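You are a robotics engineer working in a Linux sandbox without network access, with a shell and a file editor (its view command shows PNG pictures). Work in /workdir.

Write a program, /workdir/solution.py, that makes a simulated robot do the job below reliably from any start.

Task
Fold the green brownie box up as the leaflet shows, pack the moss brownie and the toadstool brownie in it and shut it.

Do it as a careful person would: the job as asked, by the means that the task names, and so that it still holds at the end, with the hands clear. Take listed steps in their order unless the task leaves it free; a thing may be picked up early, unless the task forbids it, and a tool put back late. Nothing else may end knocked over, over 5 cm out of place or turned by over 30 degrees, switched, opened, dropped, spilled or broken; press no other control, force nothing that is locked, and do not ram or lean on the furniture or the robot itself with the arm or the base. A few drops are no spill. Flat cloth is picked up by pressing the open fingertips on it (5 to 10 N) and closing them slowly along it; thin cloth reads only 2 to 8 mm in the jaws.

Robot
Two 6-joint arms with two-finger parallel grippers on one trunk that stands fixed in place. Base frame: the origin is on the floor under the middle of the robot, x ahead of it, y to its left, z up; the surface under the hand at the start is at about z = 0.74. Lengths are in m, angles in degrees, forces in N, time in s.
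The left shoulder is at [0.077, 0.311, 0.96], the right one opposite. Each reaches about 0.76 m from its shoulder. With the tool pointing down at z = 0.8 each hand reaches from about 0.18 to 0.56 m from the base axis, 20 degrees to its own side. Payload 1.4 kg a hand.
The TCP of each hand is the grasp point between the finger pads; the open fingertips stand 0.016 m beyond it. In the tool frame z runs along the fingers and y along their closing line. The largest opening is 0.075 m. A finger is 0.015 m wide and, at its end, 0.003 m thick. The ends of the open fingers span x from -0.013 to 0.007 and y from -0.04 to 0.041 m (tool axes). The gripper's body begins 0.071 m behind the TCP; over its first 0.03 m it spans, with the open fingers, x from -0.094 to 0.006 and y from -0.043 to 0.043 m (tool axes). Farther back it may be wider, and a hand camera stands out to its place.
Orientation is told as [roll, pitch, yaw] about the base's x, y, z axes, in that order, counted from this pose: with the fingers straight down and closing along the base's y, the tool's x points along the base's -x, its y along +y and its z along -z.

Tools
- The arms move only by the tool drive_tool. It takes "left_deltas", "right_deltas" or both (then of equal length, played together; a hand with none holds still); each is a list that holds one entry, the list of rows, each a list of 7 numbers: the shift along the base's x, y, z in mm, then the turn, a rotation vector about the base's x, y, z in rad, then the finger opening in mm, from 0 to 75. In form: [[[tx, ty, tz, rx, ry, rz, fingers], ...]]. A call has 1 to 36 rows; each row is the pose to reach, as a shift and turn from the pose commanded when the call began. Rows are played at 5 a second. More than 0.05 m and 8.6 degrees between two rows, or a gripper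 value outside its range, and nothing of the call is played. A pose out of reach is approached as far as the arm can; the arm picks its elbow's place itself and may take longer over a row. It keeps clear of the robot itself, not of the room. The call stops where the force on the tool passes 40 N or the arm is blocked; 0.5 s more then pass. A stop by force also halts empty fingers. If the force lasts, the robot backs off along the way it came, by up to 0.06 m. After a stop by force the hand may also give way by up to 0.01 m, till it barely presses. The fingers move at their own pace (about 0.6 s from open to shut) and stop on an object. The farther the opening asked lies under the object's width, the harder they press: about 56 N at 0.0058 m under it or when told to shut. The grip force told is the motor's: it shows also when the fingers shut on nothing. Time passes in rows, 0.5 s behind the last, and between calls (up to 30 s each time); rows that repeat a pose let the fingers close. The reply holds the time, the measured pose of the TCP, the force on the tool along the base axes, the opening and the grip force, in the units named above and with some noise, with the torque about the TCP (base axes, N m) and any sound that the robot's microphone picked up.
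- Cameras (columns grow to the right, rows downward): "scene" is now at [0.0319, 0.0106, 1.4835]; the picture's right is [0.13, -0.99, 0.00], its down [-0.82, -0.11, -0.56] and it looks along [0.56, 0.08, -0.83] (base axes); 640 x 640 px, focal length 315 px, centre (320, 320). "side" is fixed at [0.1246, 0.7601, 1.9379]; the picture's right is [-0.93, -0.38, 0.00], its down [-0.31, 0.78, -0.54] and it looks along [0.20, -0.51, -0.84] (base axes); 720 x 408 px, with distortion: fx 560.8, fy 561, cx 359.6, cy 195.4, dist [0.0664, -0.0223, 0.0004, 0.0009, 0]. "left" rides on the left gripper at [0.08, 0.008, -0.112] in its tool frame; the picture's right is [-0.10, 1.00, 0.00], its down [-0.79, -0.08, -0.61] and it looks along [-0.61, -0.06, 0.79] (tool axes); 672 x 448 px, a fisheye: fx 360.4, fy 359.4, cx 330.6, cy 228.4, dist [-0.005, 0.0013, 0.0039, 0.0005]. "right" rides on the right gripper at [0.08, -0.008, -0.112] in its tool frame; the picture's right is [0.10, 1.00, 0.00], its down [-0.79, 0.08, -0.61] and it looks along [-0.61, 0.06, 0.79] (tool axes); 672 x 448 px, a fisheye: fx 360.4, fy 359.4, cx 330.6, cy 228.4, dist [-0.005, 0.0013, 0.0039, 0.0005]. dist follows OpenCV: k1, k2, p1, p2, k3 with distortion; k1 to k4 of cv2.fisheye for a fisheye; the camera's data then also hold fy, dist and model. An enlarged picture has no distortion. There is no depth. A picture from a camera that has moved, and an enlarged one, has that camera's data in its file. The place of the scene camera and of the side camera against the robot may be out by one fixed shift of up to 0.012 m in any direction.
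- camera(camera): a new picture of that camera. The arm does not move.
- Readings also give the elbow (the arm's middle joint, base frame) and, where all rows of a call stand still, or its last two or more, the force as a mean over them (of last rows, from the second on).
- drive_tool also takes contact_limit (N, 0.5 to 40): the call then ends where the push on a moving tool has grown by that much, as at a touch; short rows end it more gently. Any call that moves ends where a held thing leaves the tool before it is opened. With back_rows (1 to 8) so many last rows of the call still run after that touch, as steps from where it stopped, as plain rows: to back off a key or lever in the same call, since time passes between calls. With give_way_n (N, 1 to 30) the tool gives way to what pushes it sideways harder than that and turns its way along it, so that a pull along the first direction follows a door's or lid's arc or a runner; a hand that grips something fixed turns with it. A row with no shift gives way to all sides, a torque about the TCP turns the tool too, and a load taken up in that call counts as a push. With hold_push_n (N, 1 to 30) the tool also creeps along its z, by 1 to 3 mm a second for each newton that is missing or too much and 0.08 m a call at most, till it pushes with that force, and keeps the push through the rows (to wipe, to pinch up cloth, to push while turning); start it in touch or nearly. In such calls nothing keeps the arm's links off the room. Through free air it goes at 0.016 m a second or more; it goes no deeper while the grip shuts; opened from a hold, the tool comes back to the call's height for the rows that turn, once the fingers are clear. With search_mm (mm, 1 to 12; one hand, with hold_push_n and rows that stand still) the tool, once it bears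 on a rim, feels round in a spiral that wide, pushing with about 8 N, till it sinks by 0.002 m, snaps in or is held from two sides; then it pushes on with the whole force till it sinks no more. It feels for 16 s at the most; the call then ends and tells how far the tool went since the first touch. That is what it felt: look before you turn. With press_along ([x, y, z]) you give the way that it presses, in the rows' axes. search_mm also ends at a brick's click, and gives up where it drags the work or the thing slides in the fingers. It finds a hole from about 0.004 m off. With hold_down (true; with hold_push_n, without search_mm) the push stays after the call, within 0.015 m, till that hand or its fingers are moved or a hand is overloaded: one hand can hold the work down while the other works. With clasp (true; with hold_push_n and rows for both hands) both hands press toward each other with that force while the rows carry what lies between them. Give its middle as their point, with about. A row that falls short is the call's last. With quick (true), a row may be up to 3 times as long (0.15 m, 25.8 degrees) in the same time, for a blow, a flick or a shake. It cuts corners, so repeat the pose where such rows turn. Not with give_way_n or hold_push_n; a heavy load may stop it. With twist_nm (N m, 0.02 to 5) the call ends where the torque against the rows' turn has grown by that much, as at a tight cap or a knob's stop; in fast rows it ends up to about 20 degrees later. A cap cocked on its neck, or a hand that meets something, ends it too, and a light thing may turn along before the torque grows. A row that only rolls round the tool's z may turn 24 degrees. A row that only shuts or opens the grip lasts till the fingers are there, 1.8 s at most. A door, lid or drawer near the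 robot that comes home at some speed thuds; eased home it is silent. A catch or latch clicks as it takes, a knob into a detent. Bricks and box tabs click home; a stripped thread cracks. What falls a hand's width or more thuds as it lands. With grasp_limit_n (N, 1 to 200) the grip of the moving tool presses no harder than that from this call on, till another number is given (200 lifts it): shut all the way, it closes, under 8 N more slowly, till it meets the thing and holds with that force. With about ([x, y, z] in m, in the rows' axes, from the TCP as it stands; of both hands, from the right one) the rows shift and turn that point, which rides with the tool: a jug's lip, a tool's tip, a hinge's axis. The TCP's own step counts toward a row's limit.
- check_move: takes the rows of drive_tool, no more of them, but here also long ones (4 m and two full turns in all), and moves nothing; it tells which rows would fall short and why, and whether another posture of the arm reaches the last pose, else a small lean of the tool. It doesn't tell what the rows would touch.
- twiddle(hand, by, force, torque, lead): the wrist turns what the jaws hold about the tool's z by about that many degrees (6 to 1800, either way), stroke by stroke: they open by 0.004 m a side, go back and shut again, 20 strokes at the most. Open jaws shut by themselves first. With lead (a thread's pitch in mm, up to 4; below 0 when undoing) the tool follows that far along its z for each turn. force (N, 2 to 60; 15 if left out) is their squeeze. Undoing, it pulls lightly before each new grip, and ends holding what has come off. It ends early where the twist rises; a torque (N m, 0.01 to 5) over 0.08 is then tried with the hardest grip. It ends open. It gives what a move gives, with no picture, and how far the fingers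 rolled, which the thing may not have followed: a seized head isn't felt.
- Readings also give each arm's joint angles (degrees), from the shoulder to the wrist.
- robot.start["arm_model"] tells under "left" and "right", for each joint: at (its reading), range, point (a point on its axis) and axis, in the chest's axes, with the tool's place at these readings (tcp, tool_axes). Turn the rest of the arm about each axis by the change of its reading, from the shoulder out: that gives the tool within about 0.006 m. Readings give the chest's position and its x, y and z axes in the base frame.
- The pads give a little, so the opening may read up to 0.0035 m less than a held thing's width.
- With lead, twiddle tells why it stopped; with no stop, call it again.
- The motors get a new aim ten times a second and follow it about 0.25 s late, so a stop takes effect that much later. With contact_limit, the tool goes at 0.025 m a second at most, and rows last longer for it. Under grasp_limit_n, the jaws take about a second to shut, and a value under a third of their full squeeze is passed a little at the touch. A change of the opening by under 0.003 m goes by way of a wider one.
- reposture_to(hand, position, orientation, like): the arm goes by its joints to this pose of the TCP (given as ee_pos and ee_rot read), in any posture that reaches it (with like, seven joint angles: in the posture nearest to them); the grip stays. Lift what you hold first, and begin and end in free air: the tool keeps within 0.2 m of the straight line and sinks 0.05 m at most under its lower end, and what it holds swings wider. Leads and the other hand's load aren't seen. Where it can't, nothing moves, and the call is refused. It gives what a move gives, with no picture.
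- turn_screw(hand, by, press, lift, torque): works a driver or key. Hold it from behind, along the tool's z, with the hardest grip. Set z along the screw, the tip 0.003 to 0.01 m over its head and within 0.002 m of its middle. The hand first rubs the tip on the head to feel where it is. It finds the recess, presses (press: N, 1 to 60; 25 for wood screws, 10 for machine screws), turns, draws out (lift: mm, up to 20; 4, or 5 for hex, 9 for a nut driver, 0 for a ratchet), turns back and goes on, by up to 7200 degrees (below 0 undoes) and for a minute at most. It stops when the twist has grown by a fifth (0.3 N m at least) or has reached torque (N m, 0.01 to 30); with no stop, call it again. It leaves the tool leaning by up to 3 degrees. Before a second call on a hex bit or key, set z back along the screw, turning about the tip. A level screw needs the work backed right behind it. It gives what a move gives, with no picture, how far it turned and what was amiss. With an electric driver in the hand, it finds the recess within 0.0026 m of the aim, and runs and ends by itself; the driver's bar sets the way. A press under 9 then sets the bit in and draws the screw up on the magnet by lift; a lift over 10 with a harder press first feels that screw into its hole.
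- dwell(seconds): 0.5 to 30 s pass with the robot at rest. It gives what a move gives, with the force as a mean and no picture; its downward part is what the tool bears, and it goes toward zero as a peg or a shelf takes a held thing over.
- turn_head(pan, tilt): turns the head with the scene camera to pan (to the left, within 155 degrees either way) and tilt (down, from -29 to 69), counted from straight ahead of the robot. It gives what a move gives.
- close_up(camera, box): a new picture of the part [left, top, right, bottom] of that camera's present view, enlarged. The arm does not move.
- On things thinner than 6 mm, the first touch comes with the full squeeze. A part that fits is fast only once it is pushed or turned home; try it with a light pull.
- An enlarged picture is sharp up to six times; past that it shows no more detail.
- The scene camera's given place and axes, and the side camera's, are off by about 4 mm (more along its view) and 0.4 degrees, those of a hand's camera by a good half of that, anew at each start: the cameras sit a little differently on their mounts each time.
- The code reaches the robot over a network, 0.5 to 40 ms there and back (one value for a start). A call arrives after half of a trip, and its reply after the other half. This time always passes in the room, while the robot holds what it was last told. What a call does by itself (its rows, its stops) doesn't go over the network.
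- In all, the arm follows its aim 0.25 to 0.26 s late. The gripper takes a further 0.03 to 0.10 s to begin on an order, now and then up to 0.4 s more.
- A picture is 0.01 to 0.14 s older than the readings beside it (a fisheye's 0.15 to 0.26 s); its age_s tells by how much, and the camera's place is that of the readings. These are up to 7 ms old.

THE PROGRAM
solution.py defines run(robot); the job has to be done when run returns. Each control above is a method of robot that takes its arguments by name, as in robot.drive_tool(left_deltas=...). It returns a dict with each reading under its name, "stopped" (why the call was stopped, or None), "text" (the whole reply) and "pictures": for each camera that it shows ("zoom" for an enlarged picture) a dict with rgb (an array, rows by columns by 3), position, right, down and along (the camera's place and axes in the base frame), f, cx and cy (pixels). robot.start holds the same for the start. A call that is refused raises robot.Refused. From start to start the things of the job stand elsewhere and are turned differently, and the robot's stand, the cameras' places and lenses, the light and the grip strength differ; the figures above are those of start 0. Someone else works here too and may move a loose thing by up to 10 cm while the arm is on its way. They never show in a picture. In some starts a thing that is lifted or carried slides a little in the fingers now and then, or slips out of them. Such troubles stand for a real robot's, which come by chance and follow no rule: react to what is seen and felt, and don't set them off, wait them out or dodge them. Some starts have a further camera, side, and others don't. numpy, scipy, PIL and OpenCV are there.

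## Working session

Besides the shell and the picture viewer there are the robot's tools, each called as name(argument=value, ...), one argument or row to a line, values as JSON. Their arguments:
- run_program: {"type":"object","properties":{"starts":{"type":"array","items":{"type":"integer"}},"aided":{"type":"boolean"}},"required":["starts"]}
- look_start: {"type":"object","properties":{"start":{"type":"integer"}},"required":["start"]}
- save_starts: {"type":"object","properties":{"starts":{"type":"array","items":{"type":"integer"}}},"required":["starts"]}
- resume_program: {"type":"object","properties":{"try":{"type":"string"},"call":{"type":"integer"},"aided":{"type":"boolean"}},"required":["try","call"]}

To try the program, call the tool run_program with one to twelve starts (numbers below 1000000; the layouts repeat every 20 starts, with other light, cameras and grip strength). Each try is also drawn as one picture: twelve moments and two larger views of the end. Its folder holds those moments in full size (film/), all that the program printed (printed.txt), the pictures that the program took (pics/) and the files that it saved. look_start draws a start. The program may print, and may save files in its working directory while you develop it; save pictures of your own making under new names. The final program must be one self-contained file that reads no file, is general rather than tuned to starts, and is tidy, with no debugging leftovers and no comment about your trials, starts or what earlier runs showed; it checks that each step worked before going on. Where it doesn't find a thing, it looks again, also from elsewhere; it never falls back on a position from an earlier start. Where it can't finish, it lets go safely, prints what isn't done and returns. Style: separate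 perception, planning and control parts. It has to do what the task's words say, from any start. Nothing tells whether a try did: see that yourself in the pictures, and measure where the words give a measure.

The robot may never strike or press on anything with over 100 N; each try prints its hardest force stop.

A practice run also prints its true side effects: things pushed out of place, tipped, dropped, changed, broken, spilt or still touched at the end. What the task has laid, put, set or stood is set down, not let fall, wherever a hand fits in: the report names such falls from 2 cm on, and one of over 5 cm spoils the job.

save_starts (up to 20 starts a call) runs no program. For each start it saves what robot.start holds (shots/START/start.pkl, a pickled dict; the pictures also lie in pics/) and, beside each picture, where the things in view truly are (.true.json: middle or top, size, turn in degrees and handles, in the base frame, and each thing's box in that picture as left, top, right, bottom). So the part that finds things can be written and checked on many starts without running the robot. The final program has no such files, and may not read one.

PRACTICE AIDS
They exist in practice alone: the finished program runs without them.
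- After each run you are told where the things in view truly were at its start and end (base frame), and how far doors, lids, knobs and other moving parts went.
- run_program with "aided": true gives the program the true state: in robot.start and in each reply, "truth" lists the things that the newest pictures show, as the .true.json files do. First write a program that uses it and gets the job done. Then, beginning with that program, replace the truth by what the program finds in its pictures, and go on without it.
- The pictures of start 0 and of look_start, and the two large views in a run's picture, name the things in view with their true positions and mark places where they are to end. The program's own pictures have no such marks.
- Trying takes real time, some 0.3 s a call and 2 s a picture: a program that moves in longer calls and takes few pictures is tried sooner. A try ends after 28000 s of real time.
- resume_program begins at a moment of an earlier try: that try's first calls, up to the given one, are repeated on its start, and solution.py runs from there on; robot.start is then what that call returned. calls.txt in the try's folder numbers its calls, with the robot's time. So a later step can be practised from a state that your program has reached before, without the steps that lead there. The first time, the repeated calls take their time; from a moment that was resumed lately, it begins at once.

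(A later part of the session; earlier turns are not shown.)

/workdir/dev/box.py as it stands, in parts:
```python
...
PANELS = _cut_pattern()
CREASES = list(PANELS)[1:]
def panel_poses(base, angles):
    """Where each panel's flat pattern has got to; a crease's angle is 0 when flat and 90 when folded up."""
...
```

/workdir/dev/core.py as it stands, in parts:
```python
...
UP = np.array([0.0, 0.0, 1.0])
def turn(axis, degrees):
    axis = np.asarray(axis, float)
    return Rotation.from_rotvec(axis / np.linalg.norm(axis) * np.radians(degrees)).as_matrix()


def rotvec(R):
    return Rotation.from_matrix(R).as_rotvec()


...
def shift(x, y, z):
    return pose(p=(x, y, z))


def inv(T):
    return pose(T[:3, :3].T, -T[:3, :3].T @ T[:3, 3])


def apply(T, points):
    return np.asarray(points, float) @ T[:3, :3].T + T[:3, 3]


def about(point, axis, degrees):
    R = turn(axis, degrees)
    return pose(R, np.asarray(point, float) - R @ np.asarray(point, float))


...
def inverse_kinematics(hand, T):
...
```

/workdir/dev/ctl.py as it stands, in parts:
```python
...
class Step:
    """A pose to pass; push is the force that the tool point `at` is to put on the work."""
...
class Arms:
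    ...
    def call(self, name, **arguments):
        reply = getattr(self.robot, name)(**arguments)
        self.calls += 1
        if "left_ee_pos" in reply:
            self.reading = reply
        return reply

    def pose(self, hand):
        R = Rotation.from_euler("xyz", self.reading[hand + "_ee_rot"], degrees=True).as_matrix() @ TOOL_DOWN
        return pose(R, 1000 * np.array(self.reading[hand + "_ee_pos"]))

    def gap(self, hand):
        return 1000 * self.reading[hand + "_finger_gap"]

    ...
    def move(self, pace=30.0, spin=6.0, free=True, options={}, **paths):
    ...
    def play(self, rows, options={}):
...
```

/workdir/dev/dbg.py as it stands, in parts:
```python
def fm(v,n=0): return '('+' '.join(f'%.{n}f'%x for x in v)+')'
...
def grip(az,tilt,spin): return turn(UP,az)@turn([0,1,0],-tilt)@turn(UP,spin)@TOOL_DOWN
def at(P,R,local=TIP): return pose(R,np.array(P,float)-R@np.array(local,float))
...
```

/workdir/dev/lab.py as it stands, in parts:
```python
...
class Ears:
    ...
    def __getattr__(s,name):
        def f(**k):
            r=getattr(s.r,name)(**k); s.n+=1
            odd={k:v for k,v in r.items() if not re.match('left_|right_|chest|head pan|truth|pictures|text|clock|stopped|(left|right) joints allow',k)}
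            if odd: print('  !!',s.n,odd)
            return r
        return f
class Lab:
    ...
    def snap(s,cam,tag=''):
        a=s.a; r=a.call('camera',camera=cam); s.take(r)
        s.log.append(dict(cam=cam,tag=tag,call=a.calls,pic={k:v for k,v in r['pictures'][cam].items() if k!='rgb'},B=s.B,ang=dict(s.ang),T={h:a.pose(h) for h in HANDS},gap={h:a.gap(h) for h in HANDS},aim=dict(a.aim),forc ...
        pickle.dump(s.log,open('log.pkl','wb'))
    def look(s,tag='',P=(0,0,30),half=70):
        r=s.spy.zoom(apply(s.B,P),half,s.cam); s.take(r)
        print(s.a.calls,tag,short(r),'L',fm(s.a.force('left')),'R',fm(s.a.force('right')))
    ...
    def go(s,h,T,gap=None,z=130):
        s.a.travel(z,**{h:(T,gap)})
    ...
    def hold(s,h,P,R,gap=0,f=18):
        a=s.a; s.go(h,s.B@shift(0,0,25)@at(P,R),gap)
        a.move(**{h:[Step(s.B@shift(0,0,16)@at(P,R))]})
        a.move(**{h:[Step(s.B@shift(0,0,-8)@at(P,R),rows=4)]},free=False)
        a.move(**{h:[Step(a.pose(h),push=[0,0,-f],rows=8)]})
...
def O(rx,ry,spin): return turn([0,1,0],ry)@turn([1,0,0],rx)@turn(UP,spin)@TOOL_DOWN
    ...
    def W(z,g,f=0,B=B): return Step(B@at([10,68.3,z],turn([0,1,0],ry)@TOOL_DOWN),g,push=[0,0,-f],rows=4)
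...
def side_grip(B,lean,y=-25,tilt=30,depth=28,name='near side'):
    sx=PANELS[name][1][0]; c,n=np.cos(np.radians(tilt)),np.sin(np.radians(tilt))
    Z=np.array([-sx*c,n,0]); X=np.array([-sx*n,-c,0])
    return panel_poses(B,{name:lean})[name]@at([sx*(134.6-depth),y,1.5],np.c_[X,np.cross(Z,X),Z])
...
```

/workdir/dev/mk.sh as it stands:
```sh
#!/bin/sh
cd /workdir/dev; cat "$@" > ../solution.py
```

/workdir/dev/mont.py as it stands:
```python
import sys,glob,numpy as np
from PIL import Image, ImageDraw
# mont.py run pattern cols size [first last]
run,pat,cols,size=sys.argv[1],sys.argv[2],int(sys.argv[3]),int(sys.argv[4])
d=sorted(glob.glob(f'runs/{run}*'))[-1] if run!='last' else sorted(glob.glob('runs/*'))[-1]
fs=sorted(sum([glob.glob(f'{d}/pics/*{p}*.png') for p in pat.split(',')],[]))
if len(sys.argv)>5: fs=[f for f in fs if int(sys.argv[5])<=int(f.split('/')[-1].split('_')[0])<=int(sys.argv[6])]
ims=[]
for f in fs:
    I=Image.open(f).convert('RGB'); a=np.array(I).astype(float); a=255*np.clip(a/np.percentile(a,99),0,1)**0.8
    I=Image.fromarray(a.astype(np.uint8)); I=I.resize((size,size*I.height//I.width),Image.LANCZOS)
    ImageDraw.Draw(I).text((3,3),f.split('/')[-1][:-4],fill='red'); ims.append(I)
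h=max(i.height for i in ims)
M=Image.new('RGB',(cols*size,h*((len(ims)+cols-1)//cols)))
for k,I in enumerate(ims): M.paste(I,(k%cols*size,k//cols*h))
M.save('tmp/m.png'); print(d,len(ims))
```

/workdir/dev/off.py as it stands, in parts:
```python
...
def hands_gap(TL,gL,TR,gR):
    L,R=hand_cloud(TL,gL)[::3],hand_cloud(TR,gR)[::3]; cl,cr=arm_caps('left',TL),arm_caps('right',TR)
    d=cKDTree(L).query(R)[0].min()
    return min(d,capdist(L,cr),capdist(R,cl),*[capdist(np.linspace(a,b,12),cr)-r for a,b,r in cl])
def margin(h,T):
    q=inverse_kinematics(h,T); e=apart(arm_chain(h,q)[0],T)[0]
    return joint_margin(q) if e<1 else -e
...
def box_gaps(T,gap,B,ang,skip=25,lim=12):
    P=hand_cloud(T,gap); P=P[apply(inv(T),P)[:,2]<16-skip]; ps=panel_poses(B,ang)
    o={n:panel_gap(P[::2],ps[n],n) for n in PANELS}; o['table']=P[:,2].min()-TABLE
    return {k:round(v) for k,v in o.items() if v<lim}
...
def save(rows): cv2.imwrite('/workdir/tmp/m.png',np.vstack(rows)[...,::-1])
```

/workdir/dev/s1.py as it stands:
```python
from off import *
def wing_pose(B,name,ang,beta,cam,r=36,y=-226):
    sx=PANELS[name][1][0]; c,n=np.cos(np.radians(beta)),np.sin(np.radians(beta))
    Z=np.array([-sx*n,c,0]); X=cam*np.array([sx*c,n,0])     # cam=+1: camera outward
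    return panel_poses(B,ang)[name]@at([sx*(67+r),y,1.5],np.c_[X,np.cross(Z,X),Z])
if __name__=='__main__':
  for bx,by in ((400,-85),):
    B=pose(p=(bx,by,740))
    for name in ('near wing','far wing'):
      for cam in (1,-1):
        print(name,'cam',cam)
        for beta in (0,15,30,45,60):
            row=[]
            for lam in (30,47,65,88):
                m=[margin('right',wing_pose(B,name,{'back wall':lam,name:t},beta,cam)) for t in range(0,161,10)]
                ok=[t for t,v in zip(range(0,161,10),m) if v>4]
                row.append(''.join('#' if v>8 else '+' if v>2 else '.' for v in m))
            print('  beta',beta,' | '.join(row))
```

View /workdir/tmp/leaf.png

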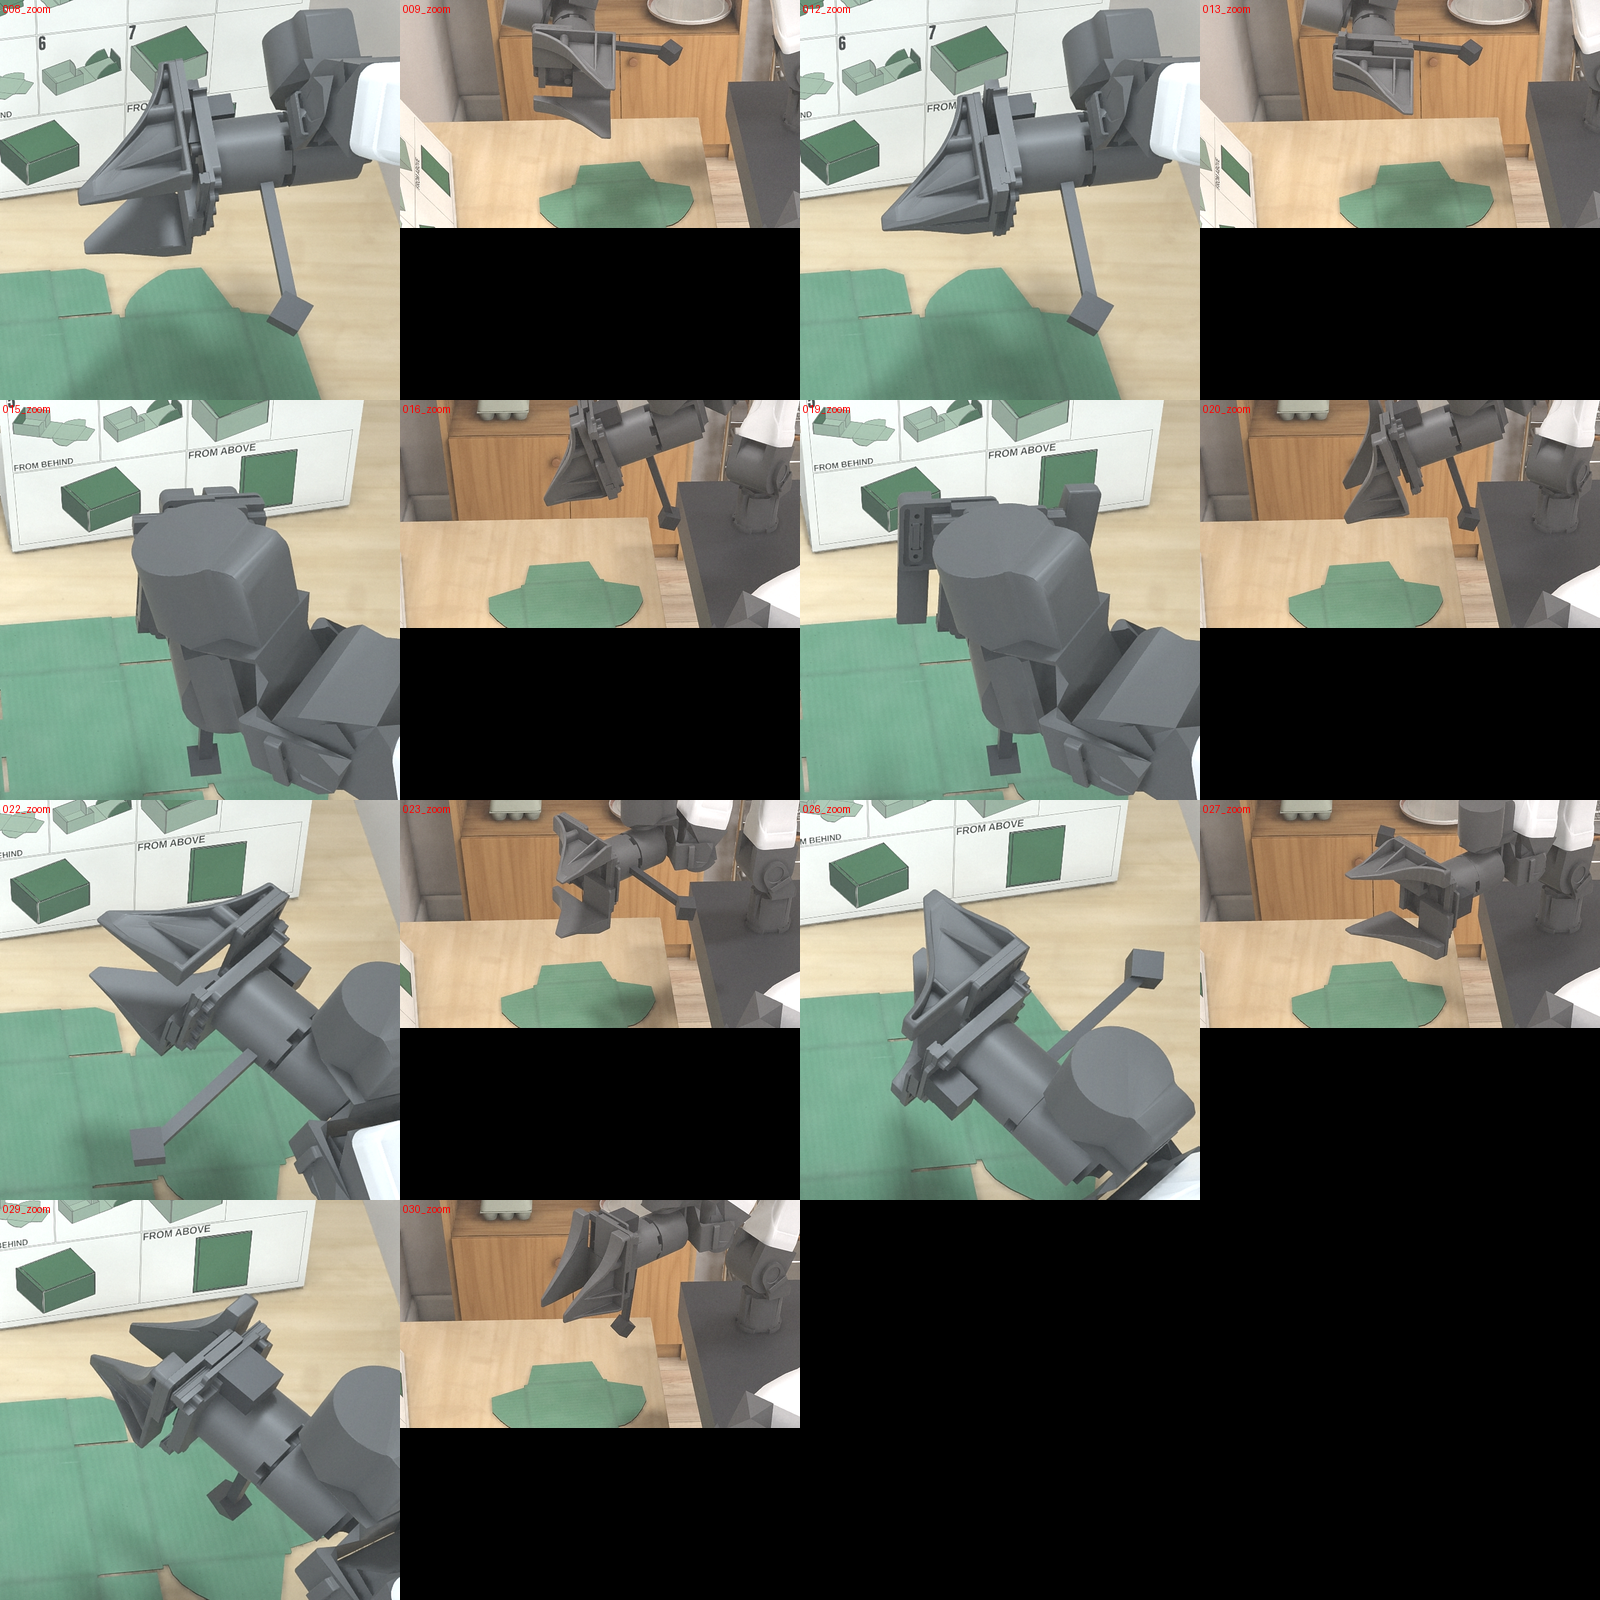

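```bash
cd /workdir; python3 -c "
from PIL import Image
a=Image.open('runs/043_start13/pics/332_scene.png').convert('RGB'); b=Image.open('runs/043_start13/pics/330_zoom.png').convert('RGB').resize((640,640))
M=Image.new('RGB',(1280,640)); M.paste(a,(0,0)); M.paste(b,(640,0)); M.save('tmp/m.png')"; cat runs/043_start13/calls.txt | wc -l; head -3 runs/043_start13/calls.txt; tail -48 runs/043_start13/calls.txt | head -8
```

```text
291
1 2.2 s drive_tool
2 3.0 s drive_tool
3 4.4 s drive_tool
244 405.6 s drive_tool
245 407.2 s drive_tool
246 407.2 s close_up
247 407.3 s camera
248 407.3 s camera
249 407.4 s close_up
250 410.8 s drive_tool
251 413.1 s drive_tool
```

View /workdir/tmp/m.png

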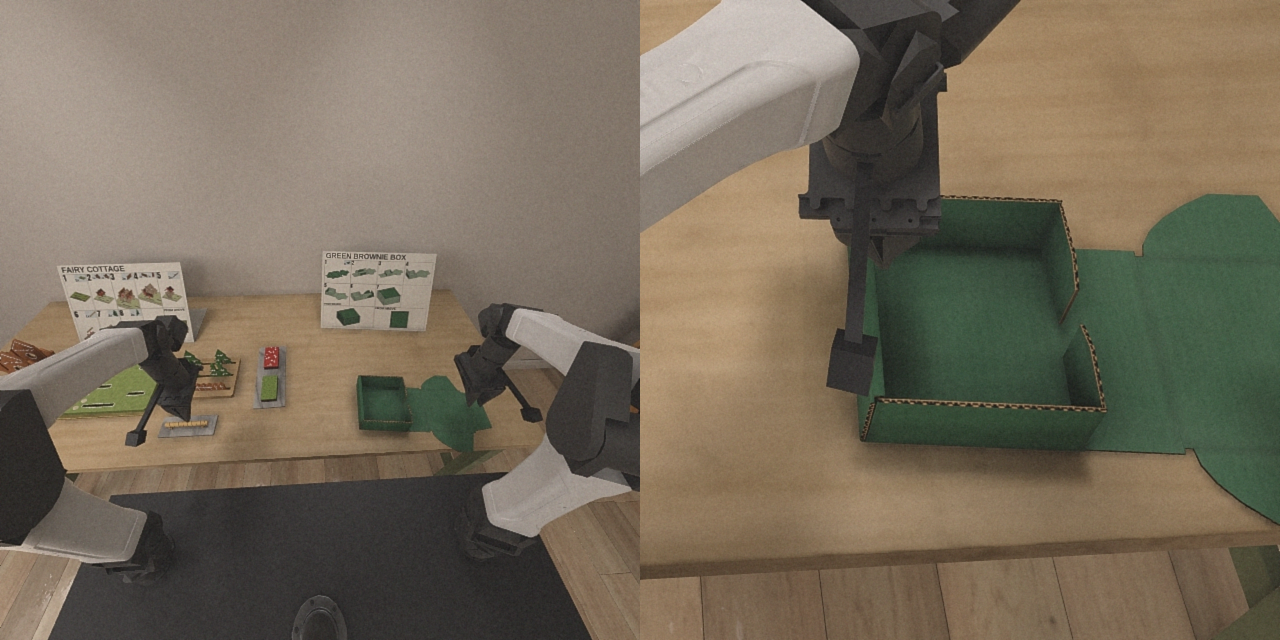

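```bash
cd /workdir/dev; python3 - <<'E'
s=open('lab.py').read()
old=s[s.index("            odd={k"):s.index("            return r\n        return f")]
s=s.replace(old,"            if 'heard' in r: print('  !!',s.n,r['heard'])\n")
open('lab.py','w').write(s)
E
cat > lid.py <<'E'
def wing_pose(B,name,ang,beta=20,cam=-1,r=36,y=-226):
    sx=PANELS[name][1][0]; c,n=np.cos(np.radians(beta)),np.sin(np.radians(beta))
    Z=np.array([-sx*n,c,0]); X=cam*np.array([sx*c,n,0])
    return panel_poses(B,ang)[name]@at([sx*(67+r),y,1.5],np.c_[X,np.cross(Z,X),Z])
def flap_pose(B,ang,cam=-1,beta=0,r=25,x=0):
    Z=np.array([np.sin(np.radians(beta)),np.cos(np.radians(beta)),0]); X=cam*np.array([Z[1],-Z[0],0])
    return panel_poses(B,ang)['flap']@at([x,-266.5-r,1.5],np.c_[X,np.cross(Z,X),Z])
def slide(s,h,G,f=3):
    a=s.a; T2=G@inv(s.B)@a.pose(h); C=T2; es=[]
    a.move(**{h:[Step(C,push=[0,0,-f])]},pace=15,spin=4)
    for k in range(4):
        P=a.pose(h); e=(T2-P)[:3,3]*[1,1,0]; w=np.degrees(rotvec(T2[:3,:3]@P[:3,:3].T)[2]); es.append(fm([*e[:2],w]))
        if np.linalg.norm(e)<5 and abs(w)<1.5: break
        C=shift(*e)@about(C[:3,3],UP,w)@C; a.move(**{h:[Step(C,push=[0,0,-f],rows=2)]},pace=15)
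    s.look('slid'+''.join(es))
def backwall(s,G,top=85):
    a=s.a; P=lambda dp:side_grip(s.B,90,12,-10,dp,'far side')
    s.go('right',P(-15),30,110); s.snap('right','above far side')
    a.move(right=[Step(P(22))]); a.play({'right':[(a.aim['right'],0)]*2},dict(grasp_limit_n=200)); s.look('gripped %.1f'%a.gap('right'))
    slide(s,'right',G); T=a.pose('right'); B=s.B.copy()
    K=lambda t,f=4:Step(about(apply(B,[0,-71.5,0]),B[:3,0],t)@T,push=[0,0,-f])
    for t in (30,60,top):
        a.move(right=[K(u) for u in np.linspace(t-25,t,5)],spin=5,free=False); s.look('tilt %d'%t); s.snap('right','tilt')
    s.B=B
    a.call('dwell',seconds=10)
    a.move(right=[K(u,2) for u in np.linspace(top,0,13)],spin=7,free=False); s.look('down')
    a.play({'right':[(a.aim['right'],24)]*2}); a.move(right=[Step(P(-25))]); s.snap('right','let go'); s.look('let go')
def wing(s,name,top=157,wait=15):
    a=s.a; B=s.B.copy(); ang=dict(s.ang); W=lambda d:wing_pose(B,name,{**ang,name:d}); back=shift(0,0,-45)
    s.go('right',W(0)@back,36,215); s.snap('right','before '+name)
    a.move(right=[Step(W(0)@shift(0,0,-25))]); s.snap('right','before '+name); s.look('near '+name,(0,-120,80),90)
    a.move(right=[Step(W(0))]); a.play({'right':[(a.aim['right'],0)]*2},dict(grasp_limit_n=200)); s.look('grasped %.1f'%a.gap('right'),(0,-120,80),90)
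    for t in (60,110,top):
        a.move(right=[Step(W(d)) for d in np.linspace(t-45,t,7)],spin=8,free=False); s.look('twist %d'%t,(0,-120,80),90); s.snap('right','twist')
    a.call('dwell',seconds=wait)
    a.move(right=[Step(W(d)) for d in np.linspace(top,94,9)],spin=8,free=False)
    a.play({'right':[(a.aim['right'],24)]*2}); a.move(right=[Step(W(94)@back)]); s.snap('right','off '+name); s.look('off',(0,-120,80),90)
E
cat > e19.py <<'E'
def run(robot):
    s=Lab(robot); a=s.a
    backwall(s,pose(turn(UP,-32),(400,-110,740)))
    s.go('right',s.B@at([0,-200,240],O(40,0,90)),36,200)
    s.hold('left',[0,20,3],turn(UP,32)@grip(-50,22,0),f=12); s.snap('left','pinned'); s.snap('scene'); s.look('pinned')
    for n in ('far wing','near wing'): wing(s,n)
E
cat > /tmp/chk.py <<'E'
import sys; sys.path.insert(0,'/workdir/dev')
from s3 import *
exec(open('/workdir/dev/lab.py').read()); exec(open('/workdir/dev/lid.py').read())
TRAY={n:90 for n in CREASES if not any(w in n for w in('back wall','lid','flap','wing'))}
B=pose(turn(UP,-32),(400,-110,740))
print(margin('right',B@at([0,-200,240],O(40,0,90))),margin('right',B@at([0,-200,240],O(40,0,-90))))
for R in (turn(UP,32)@grip(-50,22,0),turn(UP,32)@grip(-50,25,-40),turn(UP,32)@grip(-50,25,-90),grip(-45,25,0),grip(-45,25,-45)):
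  TL=B@at([0,20,3],R); print('L',margin('left',TL),box_gaps(TL,0,B,TRAY,lim=20))
  for n in ('far wing','near wing'):
    print(n,[(round(margin('right',T)),round(hands_gap(TL,0,T,3))) for T in [wing_pose(B,n,{'back wall':45,n:d}) for d in (0,50,100,157)]])
E
cd /workdir/dev; python3 /tmp/chk.py
```

```text
22.733005281055995 20.12560749879438
L 51.06727828168084 {'front wall': 19, 'wall top': 15, 'inner wall': 15, 'near front ear': 19}
far wing [(19, 154), (29, 130), (49, 108), (9, 127)]
near wing [(-5, 176), (17, 129), (36, 94), (39, 126)]
L 61.018452950285706 {'wall top': 19, 'inner wall': 19, 'near side': 4}
far wing [(19, 156), (29, 136), (49, 104), (9, 103)]
near wing [(-5, 128), (17, 100), (36, 75), (39, 99)]
L 31.239596122126144 {'base': 19, 'wall top': 14, 'inner wall': 14, 'near side': -1, 'near front ear': 18, 'near back ear': 8}
far wing [(19, 168), (29, 148), (49, 120), (9, 104)]
near wing [(-5, 126), (17, 88), (36, 80), (39, 99)]
L 53.21033742778148 {'front wall': 10, 'wall top': 4, 'inner wall': 4, 'near side': 18, 'near front ear': 12}
far wing [(19, 164), (29, 141), (49, 111), (9, 122)]
near wing [(-5, 168), (17, 144), (36, 110), (39, 123)]
L 47.016781489626325 {'base': 20, 'wall top': 14, 'inner wall': 14, 'near side': 5, 'near front ear': 18}
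far wing [(19, 164), (29, 140), (49, 111), (9, 124)]
near wing [(-5, 137), (17, 117), (36, 98), (39, 121)]
```

```bash
cat > /tmp/chk.py <<'E'
import sys; sys.path.insert(0,'/workdir/dev')
from s3 import *
exec(open('/workdir/dev/lab.py').read()); exec(open('/workdir/dev/lid.py').read())
for yaw in (-25,-35,-45):
 B=pose(turn(UP,yaw),(400,-110,740))
 for n in ('far wing','near wing'):
  for beta in (10,20,30):
   for lam in (40,50):
    Ts=[wing_pose(B,n,{'back wall':lam,n:d},beta)@shift(0,0,z) for d,z in ((0,-45),(0,0),(157,0),(94,-45))]
    print(yaw,n,beta,lam,' '.join(fm(inverse_kinematics('right',T)[2:])+'%.0f'%margin('right',T) for T in Ts))
E
cd /workdir/dev; python3 /tmp/chk.py
```

```text
-25 far wing 10 40 (80 75 47 19)13 (88 63 49 13)25 (154 16 43 138)-20 (118 51 40 84)34
-25 far wing 10 50 (80 73 39 7)15 (88 62 40 2)26 (148 22 30 128)-10 (110 54 28 72)34
-25 far wing 20 40 (60 94 44 26)-6 (71 81 46 21)7 (162 2 33 125)-7 (115 52 29 76)36
-25 far wing 20 50 (60 91 38 13)-3 (71 79 39 9)9 (155 12 17 118)0 (105 57 17 66)31
-25 far wing 30 40 (22 120 41 32)-32 (51 100 43 28)-12 (169 -9 18 114)4 (111 54 18 70)34
-25 far wing 30 50 (22 117 36 19)-29 (52 97 38 16)-9 (159 4 3 109)9 (99 62 7 61)26
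-25 near wing 10 40 (169 72 42 -129)-11 (179 49 50 178)-60 (130 45 46 26)42 (140 53 39 71)35
-25 near wing 10 50 (163 68 37 162)-44 (173 46 25 134)-16 (127 46 37 12)42 (132 53 26 53)35
-25 near wing 20 40 (175 79 29 -99)-0 (181 82 36 140)-36 (120 56 42 30)32 (136 54 28 61)34
-25 near wing 20 50 (167 67 -8 104)-10 (177 49 -3 109)-2 (116 58 35 16)30 (126 57 16 46)31
-25 near wing 30 40 (177 68 -30 -45)-2 (182 92 -38 81)-51 (111 66 38 33)22 (130 57 18 53)31
-25 near wing 30 50 (170 67 -48 44)5 (180 41 -33 86)-5 (106 68 32 20)20 (118 63 8 41)25
-35 far wing 10 40 (103 61 49 13)27 (109 48 50 4)38 (166 8 36 119)-1 (131 43 38 71)44
-35 far wing 10 50 (101 61 40 -0)27 (107 49 41 -6)39 (156 18 21 110)8 (121 48 25 60)40
-35 far wing 20 40 (87 77 47 21)11 (95 65 49 14)23 (171 1 20 106)4 (126 46 26 64)42
-35 far wing 20 50 (86 76 40 7)12 (94 65 41 2)23 (160 12 6 100)15 (114 53 15 55)35
-35 far wing 30 40 (70 93 44 27)-5 (81 81 47 22)7 (174 -6 0 95)1 (120 51 15 58)37
-35 far wing 30 50 (68 92 39 13)-4 (80 80 41 9)8 (161 8 -11 91)14 (106 60 6 50)28
-35 near wing 10 40 (174 87 -42 -33)1 (181 71 -22 79)-30 (145 32 47 10)30 (149 47 33 46)26
-35 near wing 10 50 (165 59 -23 72)9 (174 38 -14 85)1 (139 37 36 -3)36 (138 48 19 32)37
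-35 near wing 20 40 (172 63 -50 -9)3 (184 38 -47 50)-9 (135 44 44 16)40 (142 49 22 39)33
-35 near wing 20 50 (165 55 -42 43)10 (174 29 -34 67)1 (129 48 36 3)40 (129 54 12 28)34
-35 near wing 30 40 (167 50 -52 -10)8 (179 14 -56 32)-4 (125 55 42 22)33 (134 53 14 33)35
-35 near wing 30 50 (162 51 -48 25)13 (171 22 -47 51)4 (119 58 35 8)30 (120 61 7 25)27
-45 far wing 10 40 (122 49 50 6)38 (128 33 51 -5)37 (175 10 20 96)0 (142 38 33 56)33
-45 far wing 10 50 (119 51 41 -8)37 (124 38 41 -15)47 (161 17 8 90)14 (129 44 21 46)44
-45 far wing 20 40 (109 64 49 15)24 (116 50 51 6)37 (175 6 -2 83)-0 (135 43 22 50)40
-45 far wing 20 50 (106 64 42 0)24 (113 52 43 -7)36 (161 15 -9 80)14 (121 51 12 42)37
-45 far wing 30 40 (95 78 47 22)10 (103 66 50 15)22 (173 1 -21 72)2 (127 48 12 44)40
-45 far wing 30 50 (92 78 41 8)10 (101 66 44 2)22 (159 14 -24 71)16 (112 58 4 37)30
-45 near wing 10 40 (169 49 -51 9)6 (179 15 -45 43)-4 (159 20 44 -10)16 (154 42 17 17)21
-45 near wing 10 50 (161 46 -37 42)14 (168 23 -32 57)7 (149 28 33 -21)26 (140 44 9 11)35
-45 near wing 20 40 (162 45 -52 0)13 (171 13 -52 28)4 (149 30 45 -1)26 (146 45 11 14)29
-45 near wing 20 50 (155 46 -44 27)20 (163 23 -42 44)12 (140 37 36 -13)35 (130 51 6 10)37
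-45 near wing 30 40 (153 47 -52 -8)22 (161 21 -56 15)14 (140 41 45 6)35 (137 50 8 13)38
-45 near wing 30 50 (148 49 -47 15)27 (155 28 -48 32)20 (131 48 38 -6)40 (120 59 4 9)29
```

```bash
cat > /tmp/chk.py <<'E'
import sys; sys.path.insert(0,'/workdir/dev')
from s3 import *
exec(open('/workdir/dev/lab.py').read()); exec(open('/workdir/dev/lid.py').read())
res=[]
for x in (390,420,450):
 for y in (-140,-110):
  for yaw in (-25,-35,-45):
   B=pose(turn(UP,yaw),(x,y,740)); o=[]
   for n in ('far wing','near wing'):
    best=max((min(margin('right',wing_pose(B,n,{'back wall':lam,n:d},beta)@shift(0,0,z)) for lam in (44,54) for d,z in ((0,-35),(0,0),(50,0),(100,0),(157,0),(94,-35))),beta) for beta in (0,10,20,30,40))
    o.append('%s %.0f b%d'%(n,*best))
   tl=min(margin('right',side_grip(B@about([0,-71.5,1.5],[1,0,0],t),90,12,-10,22,'far side')) for t in (0,45,88))
   print(x,y,yaw,o,'tilt %.0f'%tl,'L %.0f'%margin('left',B@at([0,20,3],turn(UP,-yaw)@grip(-50,22,0))))
E
cd /workdir/dev; python3 /tmp/chk.py
```

```text
390 -140 -25 ['far wing -14 b20', 'near wing -9 b40'] tilt 10 L 44
390 -140 -35 ['far wing 4 b20', 'near wing 4 b40'] tilt 13 L 42
390 -140 -45 ['far wing 6 b10', 'near wing 18 b40'] tilt 8 L 41
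390 -110 -25 ['far wing -4 b20', 'near wing -8 b40'] tilt 12 L 55
390 -110 -35 ['far wing 7 b20', 'near wing 9 b40'] tilt 15 L 54
390 -110 -45 ['far wing 7 b0', 'near wing 18 b40'] tilt 3 L 52
420 -140 -25 ['far wing -14 b20', 'near wing -41 b20'] tilt 10 L 33
420 -140 -35 ['far wing 5 b20', 'near wing -4 b40'] tilt 10 L 31
420 -140 -45 ['far wing 9 b10', 'near wing 15 b40'] tilt 10 L 28
420 -110 -25 ['far wing -5 b20', 'near wing -14 b40'] tilt 1 L 46
420 -110 -35 ['far wing 11 b20', 'near wing 3 b40'] tilt 2 L 44
420 -110 -45 ['far wing 11 b0', 'near wing 17 b40'] tilt 4 L 42
450 -140 -25 ['far wing -13 b20', 'near wing -24 b30'] tilt -12 L 16
450 -140 -35 ['far wing 2 b20', 'near wing -9 b40'] tilt -12 L 12
450 -140 -45 ['far wing 14 b10', 'near wing 11 b40'] tilt -10 L 6
450 -110 -25 ['far wing -13 b10', 'near wing -19 b40'] tilt -25 L 34
450 -110 -35 ['far wing 8 b20', 'near wing -2 b40'] tilt -24 L 31
450 -110 -45 ['far wing 13 b10', 'near wing 15 b40'] tilt -21 L 29
```

```bash
cd /workdir/dev; python3 - <<'E'
s=open('lid.py').read()
s=s.replace("W=lambda d:wing_pose(B,name,{**ang,name:d}); back=shift(0,0,-45)","W=lambda d:wing_pose(B,name,{**ang,name:d},*((20,-1,37) if 'far' in name else (36,-1,40))); back=shift(0,0,-50)")
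s=s.replace("def backwall(s,G,top=85)","def backwall(s,G,top=88)")
s=s.replace("a.move(right=[Step(W(0)@shift(0,0,-25))]); s.snap('right','before '+name); ","")
open('lid.py','w').write(s)
E
cat > e19.py <<'E'
def run(robot):
    s=Lab(robot); a=s.a
    backwall(s,pose(turn(UP,-38),(395,-115,740)))
    s.go('right',s.B@at([0,-200,240],O(40,0,90)),36,200)
    s.hold('left',[0,20,3],turn(UP,38)@grip(-50,22,0),f=12); s.snap('left','pinned'); s.snap('scene'); s.look('pinned')
    for n in ('far wing','near wing'): wing(s,n)
E
./mk.sh core.py box.py ctl.py dbg.py lab.py lid.py e19.py; cd ..; python3 -c "import solution"
```

```text
(no output)
```

resume_program(
  try="043_start13",
  call=291,
  aided=true,
)

```text
start 13: the program crashed; ended at 496 s after 35 calls; force stops 0; side effects: bake box is still touched; picture: runs/044_start13/film.png
truly, at the start (base frame, m): green brownie box middle [0.447, -0.144, 0.741], turned 179.0 degrees; moss brownie middle [0.452, 0.139, 0.758], turned -88.0 degrees; green brownie box inside top [0.447, -0.145, 0.743], turned 179.0 degrees; toadstool brownie middle [0.572, 0.142, 0.758], turned -88.0 degrees; green brownie box right side middle [0.344, -0.141, 0.741], turned to -0.0 degrees (shut 90.0, open 0.0); green brownie box right back ear middle [0.342, -0.239, 0.741], turned to 0.0 degrees (shut 90.0, open 0.0); green brownie box back wall middle [0.445, -0.247, 0.741], turned to -0.0 degrees (shut 90.0, open 0.0); cottage door middle [0.458, 0.422, 0.775], turned -90.0 degrees; wafer ridge roll middle [0.348, 0.37, 0.76], turned 0.0 degrees; green brownie box right front ear middle [0.347, -0.043, 0.741], turned to -0.0 degrees (shut 90.0, open 0.0); marble wafer board middle [0.348, 0.37, 0.748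], turned -90.0 degrees; green brownie box right lid wing middle [0.352, -0.346, 0.741], turned to 0.0 degrees (shut 90.0, open 0.0); forked fir half middle [0.508, 0.412, 0.788], turned -90.0 degrees; green brownie box front wall middle [0.45, -0.04, 0.741], turned to -0.0 degrees (shut 90.0, open 0.0); green brownie box lid middle [0.442, -0.345, 0.741], turned to -0.0 degrees (shut 90.0, open 0.0); green brownie box left side middle [0.55, -0.146, 0.741], turned to -0.0 degrees (shut 90.0, open 0.0)
truly, at the end (base frame, m): green brownie box middle [0.404, -0.116, 0.741], turned 140.0 degrees; moss brownie middle [0.452, 0.139, 0.758], turned -88.0 degrees; green brownie box inside top [0.402, -0.117, 0.743], turned 140.0 degrees; toadstool brownie middle [0.572, 0.142, 0.758], turned -88.0 degrees; green brownie box inner wall middle [0.445, -0.066, 0.774], turned to 97.1 degrees (shut 90.0, open 0.0); green brownie box front wall middle [0.45, -0.061, 0.773], turned to 89.6 degrees (shut 90.0, open 0.0); green brownie box right front ear middle [0.415, -0.037, 0.773], turned to 89.6 degrees (shut 90.0, open 0.0); green brownie box wall top middle [0.448, -0.063, 0.805], turned to 82.2 degrees (shut 90.0, open 0.0); green brownie box right side middle [0.349, -0.07, 0.773], turned to 90.3 degrees (shut 90.0, open 0.0); green brownie box left side middle [0.458, -0.161, 0.773], turned to 91.1 degrees (shut 90.0, open 0.0); green brownie box right back ear middle [0.327, -0.142, 0.773], turned to 88.8 degrees (shut 90.0, open 0.0); green brownie box left lid wing middle [0.343, -0.329, 0.769], turned to 1.4 degrees (shut 90.0, open 0.0); green brownie box left back ear middle [0.391, -0.196, 0.772], turned to 88.0 degrees (shut 90.0, open 0.0); green brownie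 box back wall middle [0.338, -0.194, 0.748], turned to 12.5 degrees (shut 90.0, open 0.0); green brownie box lid flap middle [0.217, -0.338, 0.785], turned to 0.1 degrees (shut 90.0, open 0.0); green brownie box lid middle [0.276, -0.268, 0.767], turned to -1.9 degrees (shut 90.0, open 0.0)
truly, parts that move: green brownie box right side turns from 90 (shut) to 0 (open) degrees: -0 at the start, -0 to 90.3 on the way, 90.3 at the end; green brownie box right back ear turns from 90 (shut) to 0 (open) degrees: 0 at the start, 0 to 89.8 on the way, 88.8 at the end; green brownie box back wall turns from 90 (shut) to 0 (open) degrees: -0 at the start, -1.5 to 81.2 on the way, 12.5 at the end; green brownie box right front ear turns from 90 (shut) to 0 (open) degrees: -0 at the start, -0 to 90 on the way, 89.6 at the end; green brownie box right lid wing turns from 90 (shut) to 0 (open) degrees: 0 at the start, 0 to 1.3 on the way, 1.2 at the end; green brownie box front wall turns from 90 (shut) to 0 (open) degrees: -0 at the start, -0 to 90.4 on the way, 89.6 at the end; green brownie box lid turns from 90 (shut) to 0 (open) degrees: -0 at the start, -1.9 to 0.4 on the way, -1.9 at the end; green brownie box left side turns from 90 (shut) to 0 (open) degrees: -0 at the start, -0 to 91.2 on the way, 91.1 at the end
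2 resume box(379 -213 742)y-5t0 rlw=1 rbe=89 lbe=88 rs=90 L (6 -1 1) R (-3 2 -1)
7 gripped 2.0 box(383 -215 741)y-4t0 ls=90 lfe=90 wt=82 iw=97 fw=90 lbe=88 rfe=90 rbe=89 rs=90 L (6 -1 2) R (-3 -1 4)
10 slid(3 4 -0)(1 1 1) box(395 -118 743)y-39t1 ls=91 lfe=90 wt=82 iw=97 fw=90 lbe=88 rfe=90 rbe=89 rs=90 bw=-2 L (5 -2 1) R (-10 -6 2)
12 tilt 30 box(370 -137 773)y-39t25 ls=91 lfe=90 wt=82 iw=97 fw=90 lbe=88 rfe=90 rbe=89 bw=25 rs=90 L (4 0 1) R (6 4 3)
15 tilt 60 box(360 -155 801)y-40t53 ls=91 wt=82 iw=97 fw=90 lbe=88 rfe=90 bw=54 rbe=89 rs=90 llw=1 L (4 0 0) R (1 -2 10)
18 tilt 88 box(345 -174 813)y-38t81 ls=91 wt=82 iw=97 lbe=89 fw=90 bw=81 rfe=90 llw=1 rbe=89 rs=90 L (5 -1 0) R (-1 -3 10)
22 down box(402 -115 749)y-40t6 ls=91 wt=82 iw=97 fw=90 lbe=88 rfe=90 rbe=89 rs=90 bw=5 L (4 -0 0) R (-9 -6 2)
26 let go box(402 -115 741)y-40t0 ls=91 wt=82 iw=97 lbe=88 fw=90 rfe=90 rbe=89 rs=90 bw=12 L (4 -0 0) R (-1 1 -3)
34 pinned box(403 -116 741)y-40t0 iw=97 fw=90 rfe=90 wt=82 rs=90 ls=91 rbe=89 lbe=88 bw=12 l=-2 rlw=1 L (-4 3 18) R (2 0 3)
Traceback (most recent call last):
  File "solution.py", line 502, in run
    for n in ('far wing','near wing'): wing(s,n)
                                       ~~~~^^^^^
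  File "solution.py", line 489, in wing
    s.go('right',W(0)@back,36,215); s.snap('right','before '+name)
    ~~~~^^^^^^^^^^^^^^^^^^^^^^^^^^
  File "solution.py", line 358, in go
    s.a.travel(z,**{h:(T,gap)})
    ~~~~~~~~~~^^^^^^^^^^^^^^^^^
  File "solution.py", line 267, in travel
    return self.move(pace=46, spin=8.2, **routes)
           ~~~~~~~~~^^^^^^^^^^^^^^^^^^^^^^^^^^^^^
  File "solution.py", line 241, in move
    reply = self.play({h: rows for h, (rows, _) in planned.items()}, options)
  File "solution.py", line 286, in play
    raise Blocked(cut)
<run_path>.Blocked: right hand out of reach, approached as far as the arm can: row 16 (row 16: joint 4 at its end (1 is at the shoulder); short by 0.009 m and 7.0 degrees)
```

```bash
cd /workdir; python3 dev/mont.py last zoom 4 400 333 999; ls runs/044_start13/pics | tail -44 | grep png | tr '\n' ' '; tail -36 runs/044_start13/calls.txt | tr '\n' ';'
```

```text
runs/044_start13 9
333_scene.png 334_scene.png 335_zoom.png 337_right.png 340_zoom.png 343_zoom.png 345_zoom.png 346_right.png 348_zoom.png 349_right.png 351_zoom.png 352_right.png 356_zoom.png 359_right.png 360_zoom.png 366_left.png 367_scene.png 368_zoom.png 291 444.8 s camera;292 444.9 s camera;293 444.9 s close_up;294 448.1 s drive_tool;295 448.1 s camera;296 449.1 s drive_tool;297 450.2 s drive_tool;298 450.3 s close_up;299 452.6 s drive_tool;300 453.6 s drive_tool;301 453.6 s close_up;302 456.0 s drive_tool;303 456.0 s close_up;304 456.1 s camera;305 458.8 s drive_tool;306 458.8 s close_up;307 458.9 s camera;308 461.4 s drive_tool;309 461.5 s close_up;310 461.5 s camera;311 472.1 s dwell;312 477.7 s drive_tool;313 477.7 s close_up;314 478.9 s drive_tool;315 479.8 s drive_tool;316 479.9 s camera;317 479.9 s close_up;318 483.3 s drive_tool;319 487.4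 s drive_tool;320 488.2 s drive_tool;321 489.5 s drive_tool;322 491.7 s drive_tool;323 491.7 s camera;324 491.7 s camera;325 491.8 s close_up;326 495.6 s drive_tool;
```

View /workdir/tmp/m.png

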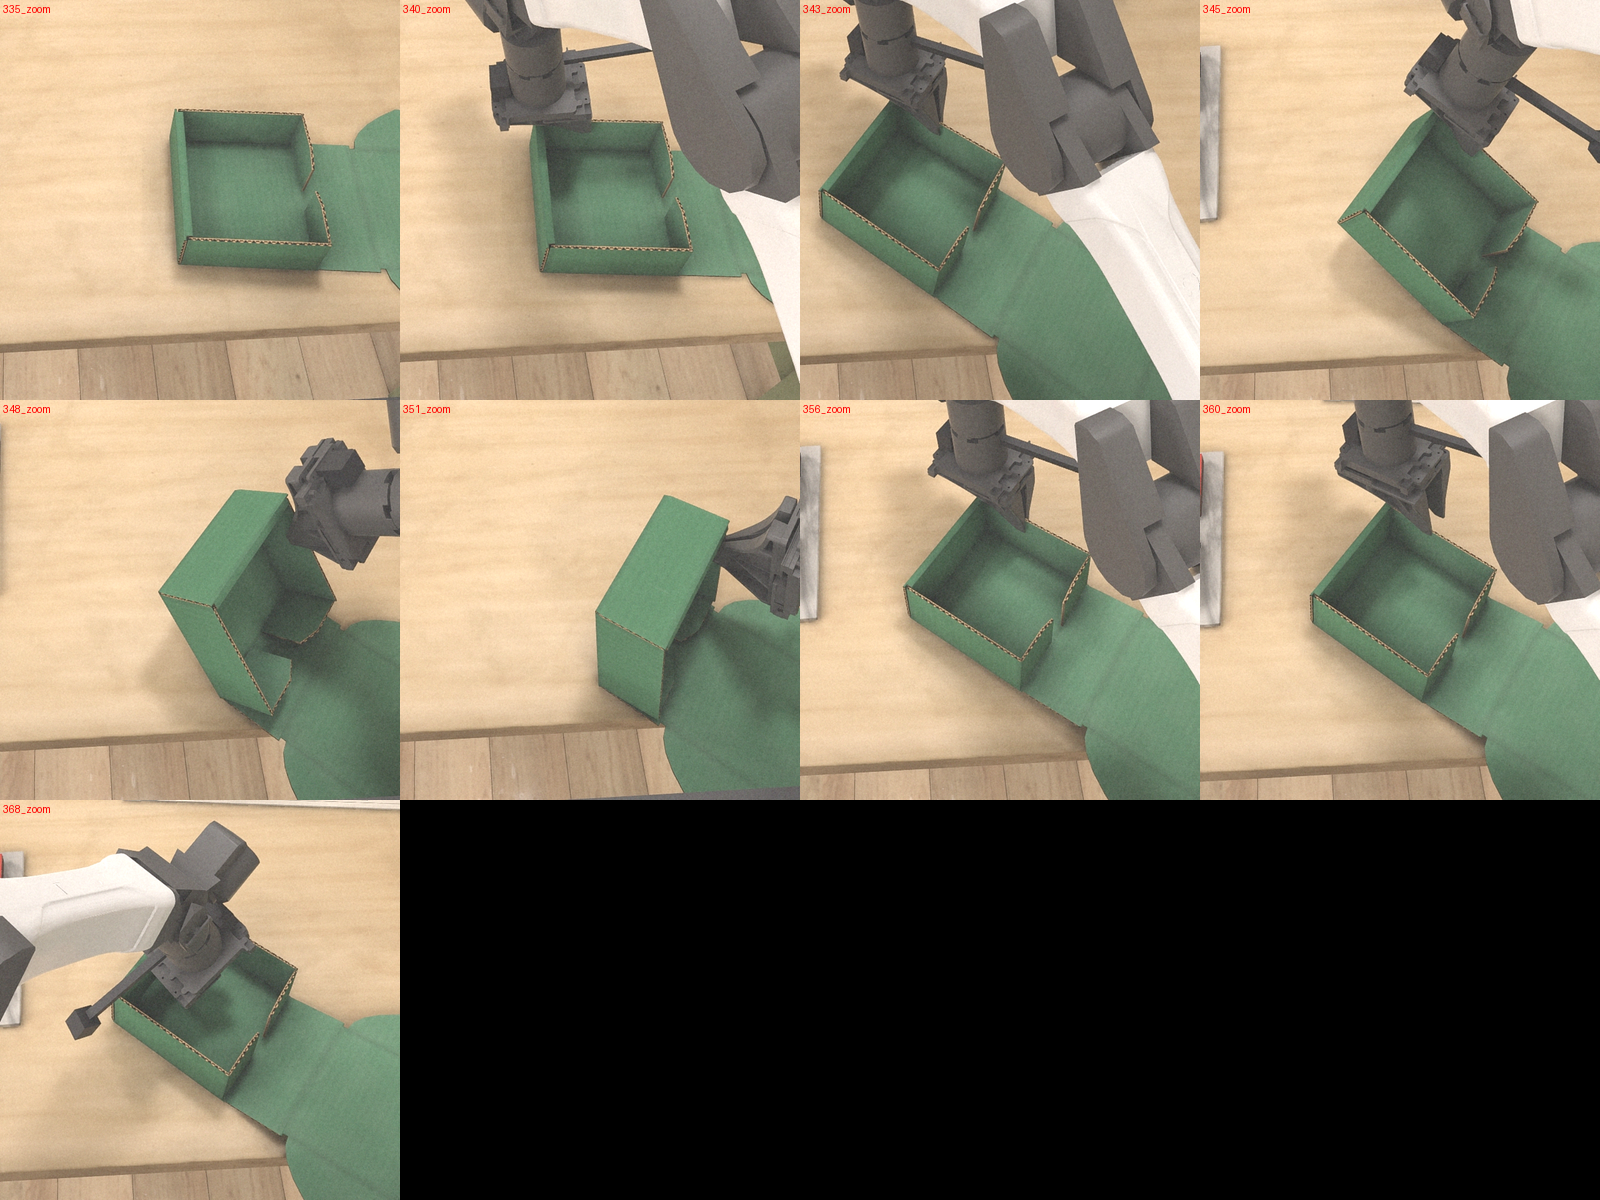

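```bash
cd /workdir; ls runs/044_start13/film; python3 dev/mont.py last right,scene 4 400 345 999; cp tmp/m.png tmp/m0.png; python3 -c "
from PIL import Image; import glob
fs=sorted(glob.glob('runs/044_start13/film/*'))[-4:]; print(fs,[Image.open(f).size for f in fs])
a=Image.open('tmp/m0.png'); M=Image.new('RGB',(1600,a.height+500)); M.paste(a,(0,0))
for i,f in enumerate(fs[-2:]):
    I=Image.open(f).convert('RGB'); I.thumbnail((800,500)); M.paste(I,(800*i,a.height))
M.save('tmp/m.png')"
```

```text
00_407s.png
01_431s.png
02_431s.png
03_445s.png
04_445s.png
05_445s.png
06_445s.png
07_472s.png
08_472s.png
09_492s.png
10_492s.png
11_496s.png
runs/044_start13 5
['runs/044_start13/film/08_472s.png', 'runs/044_start13/film/09_492s.png', 'runs/044_start13/film/10_492s.png', 'runs/044_start13/film/11_496s.png'] [(640, 400), (640, 400), (640, 400), (640, 400)]
```

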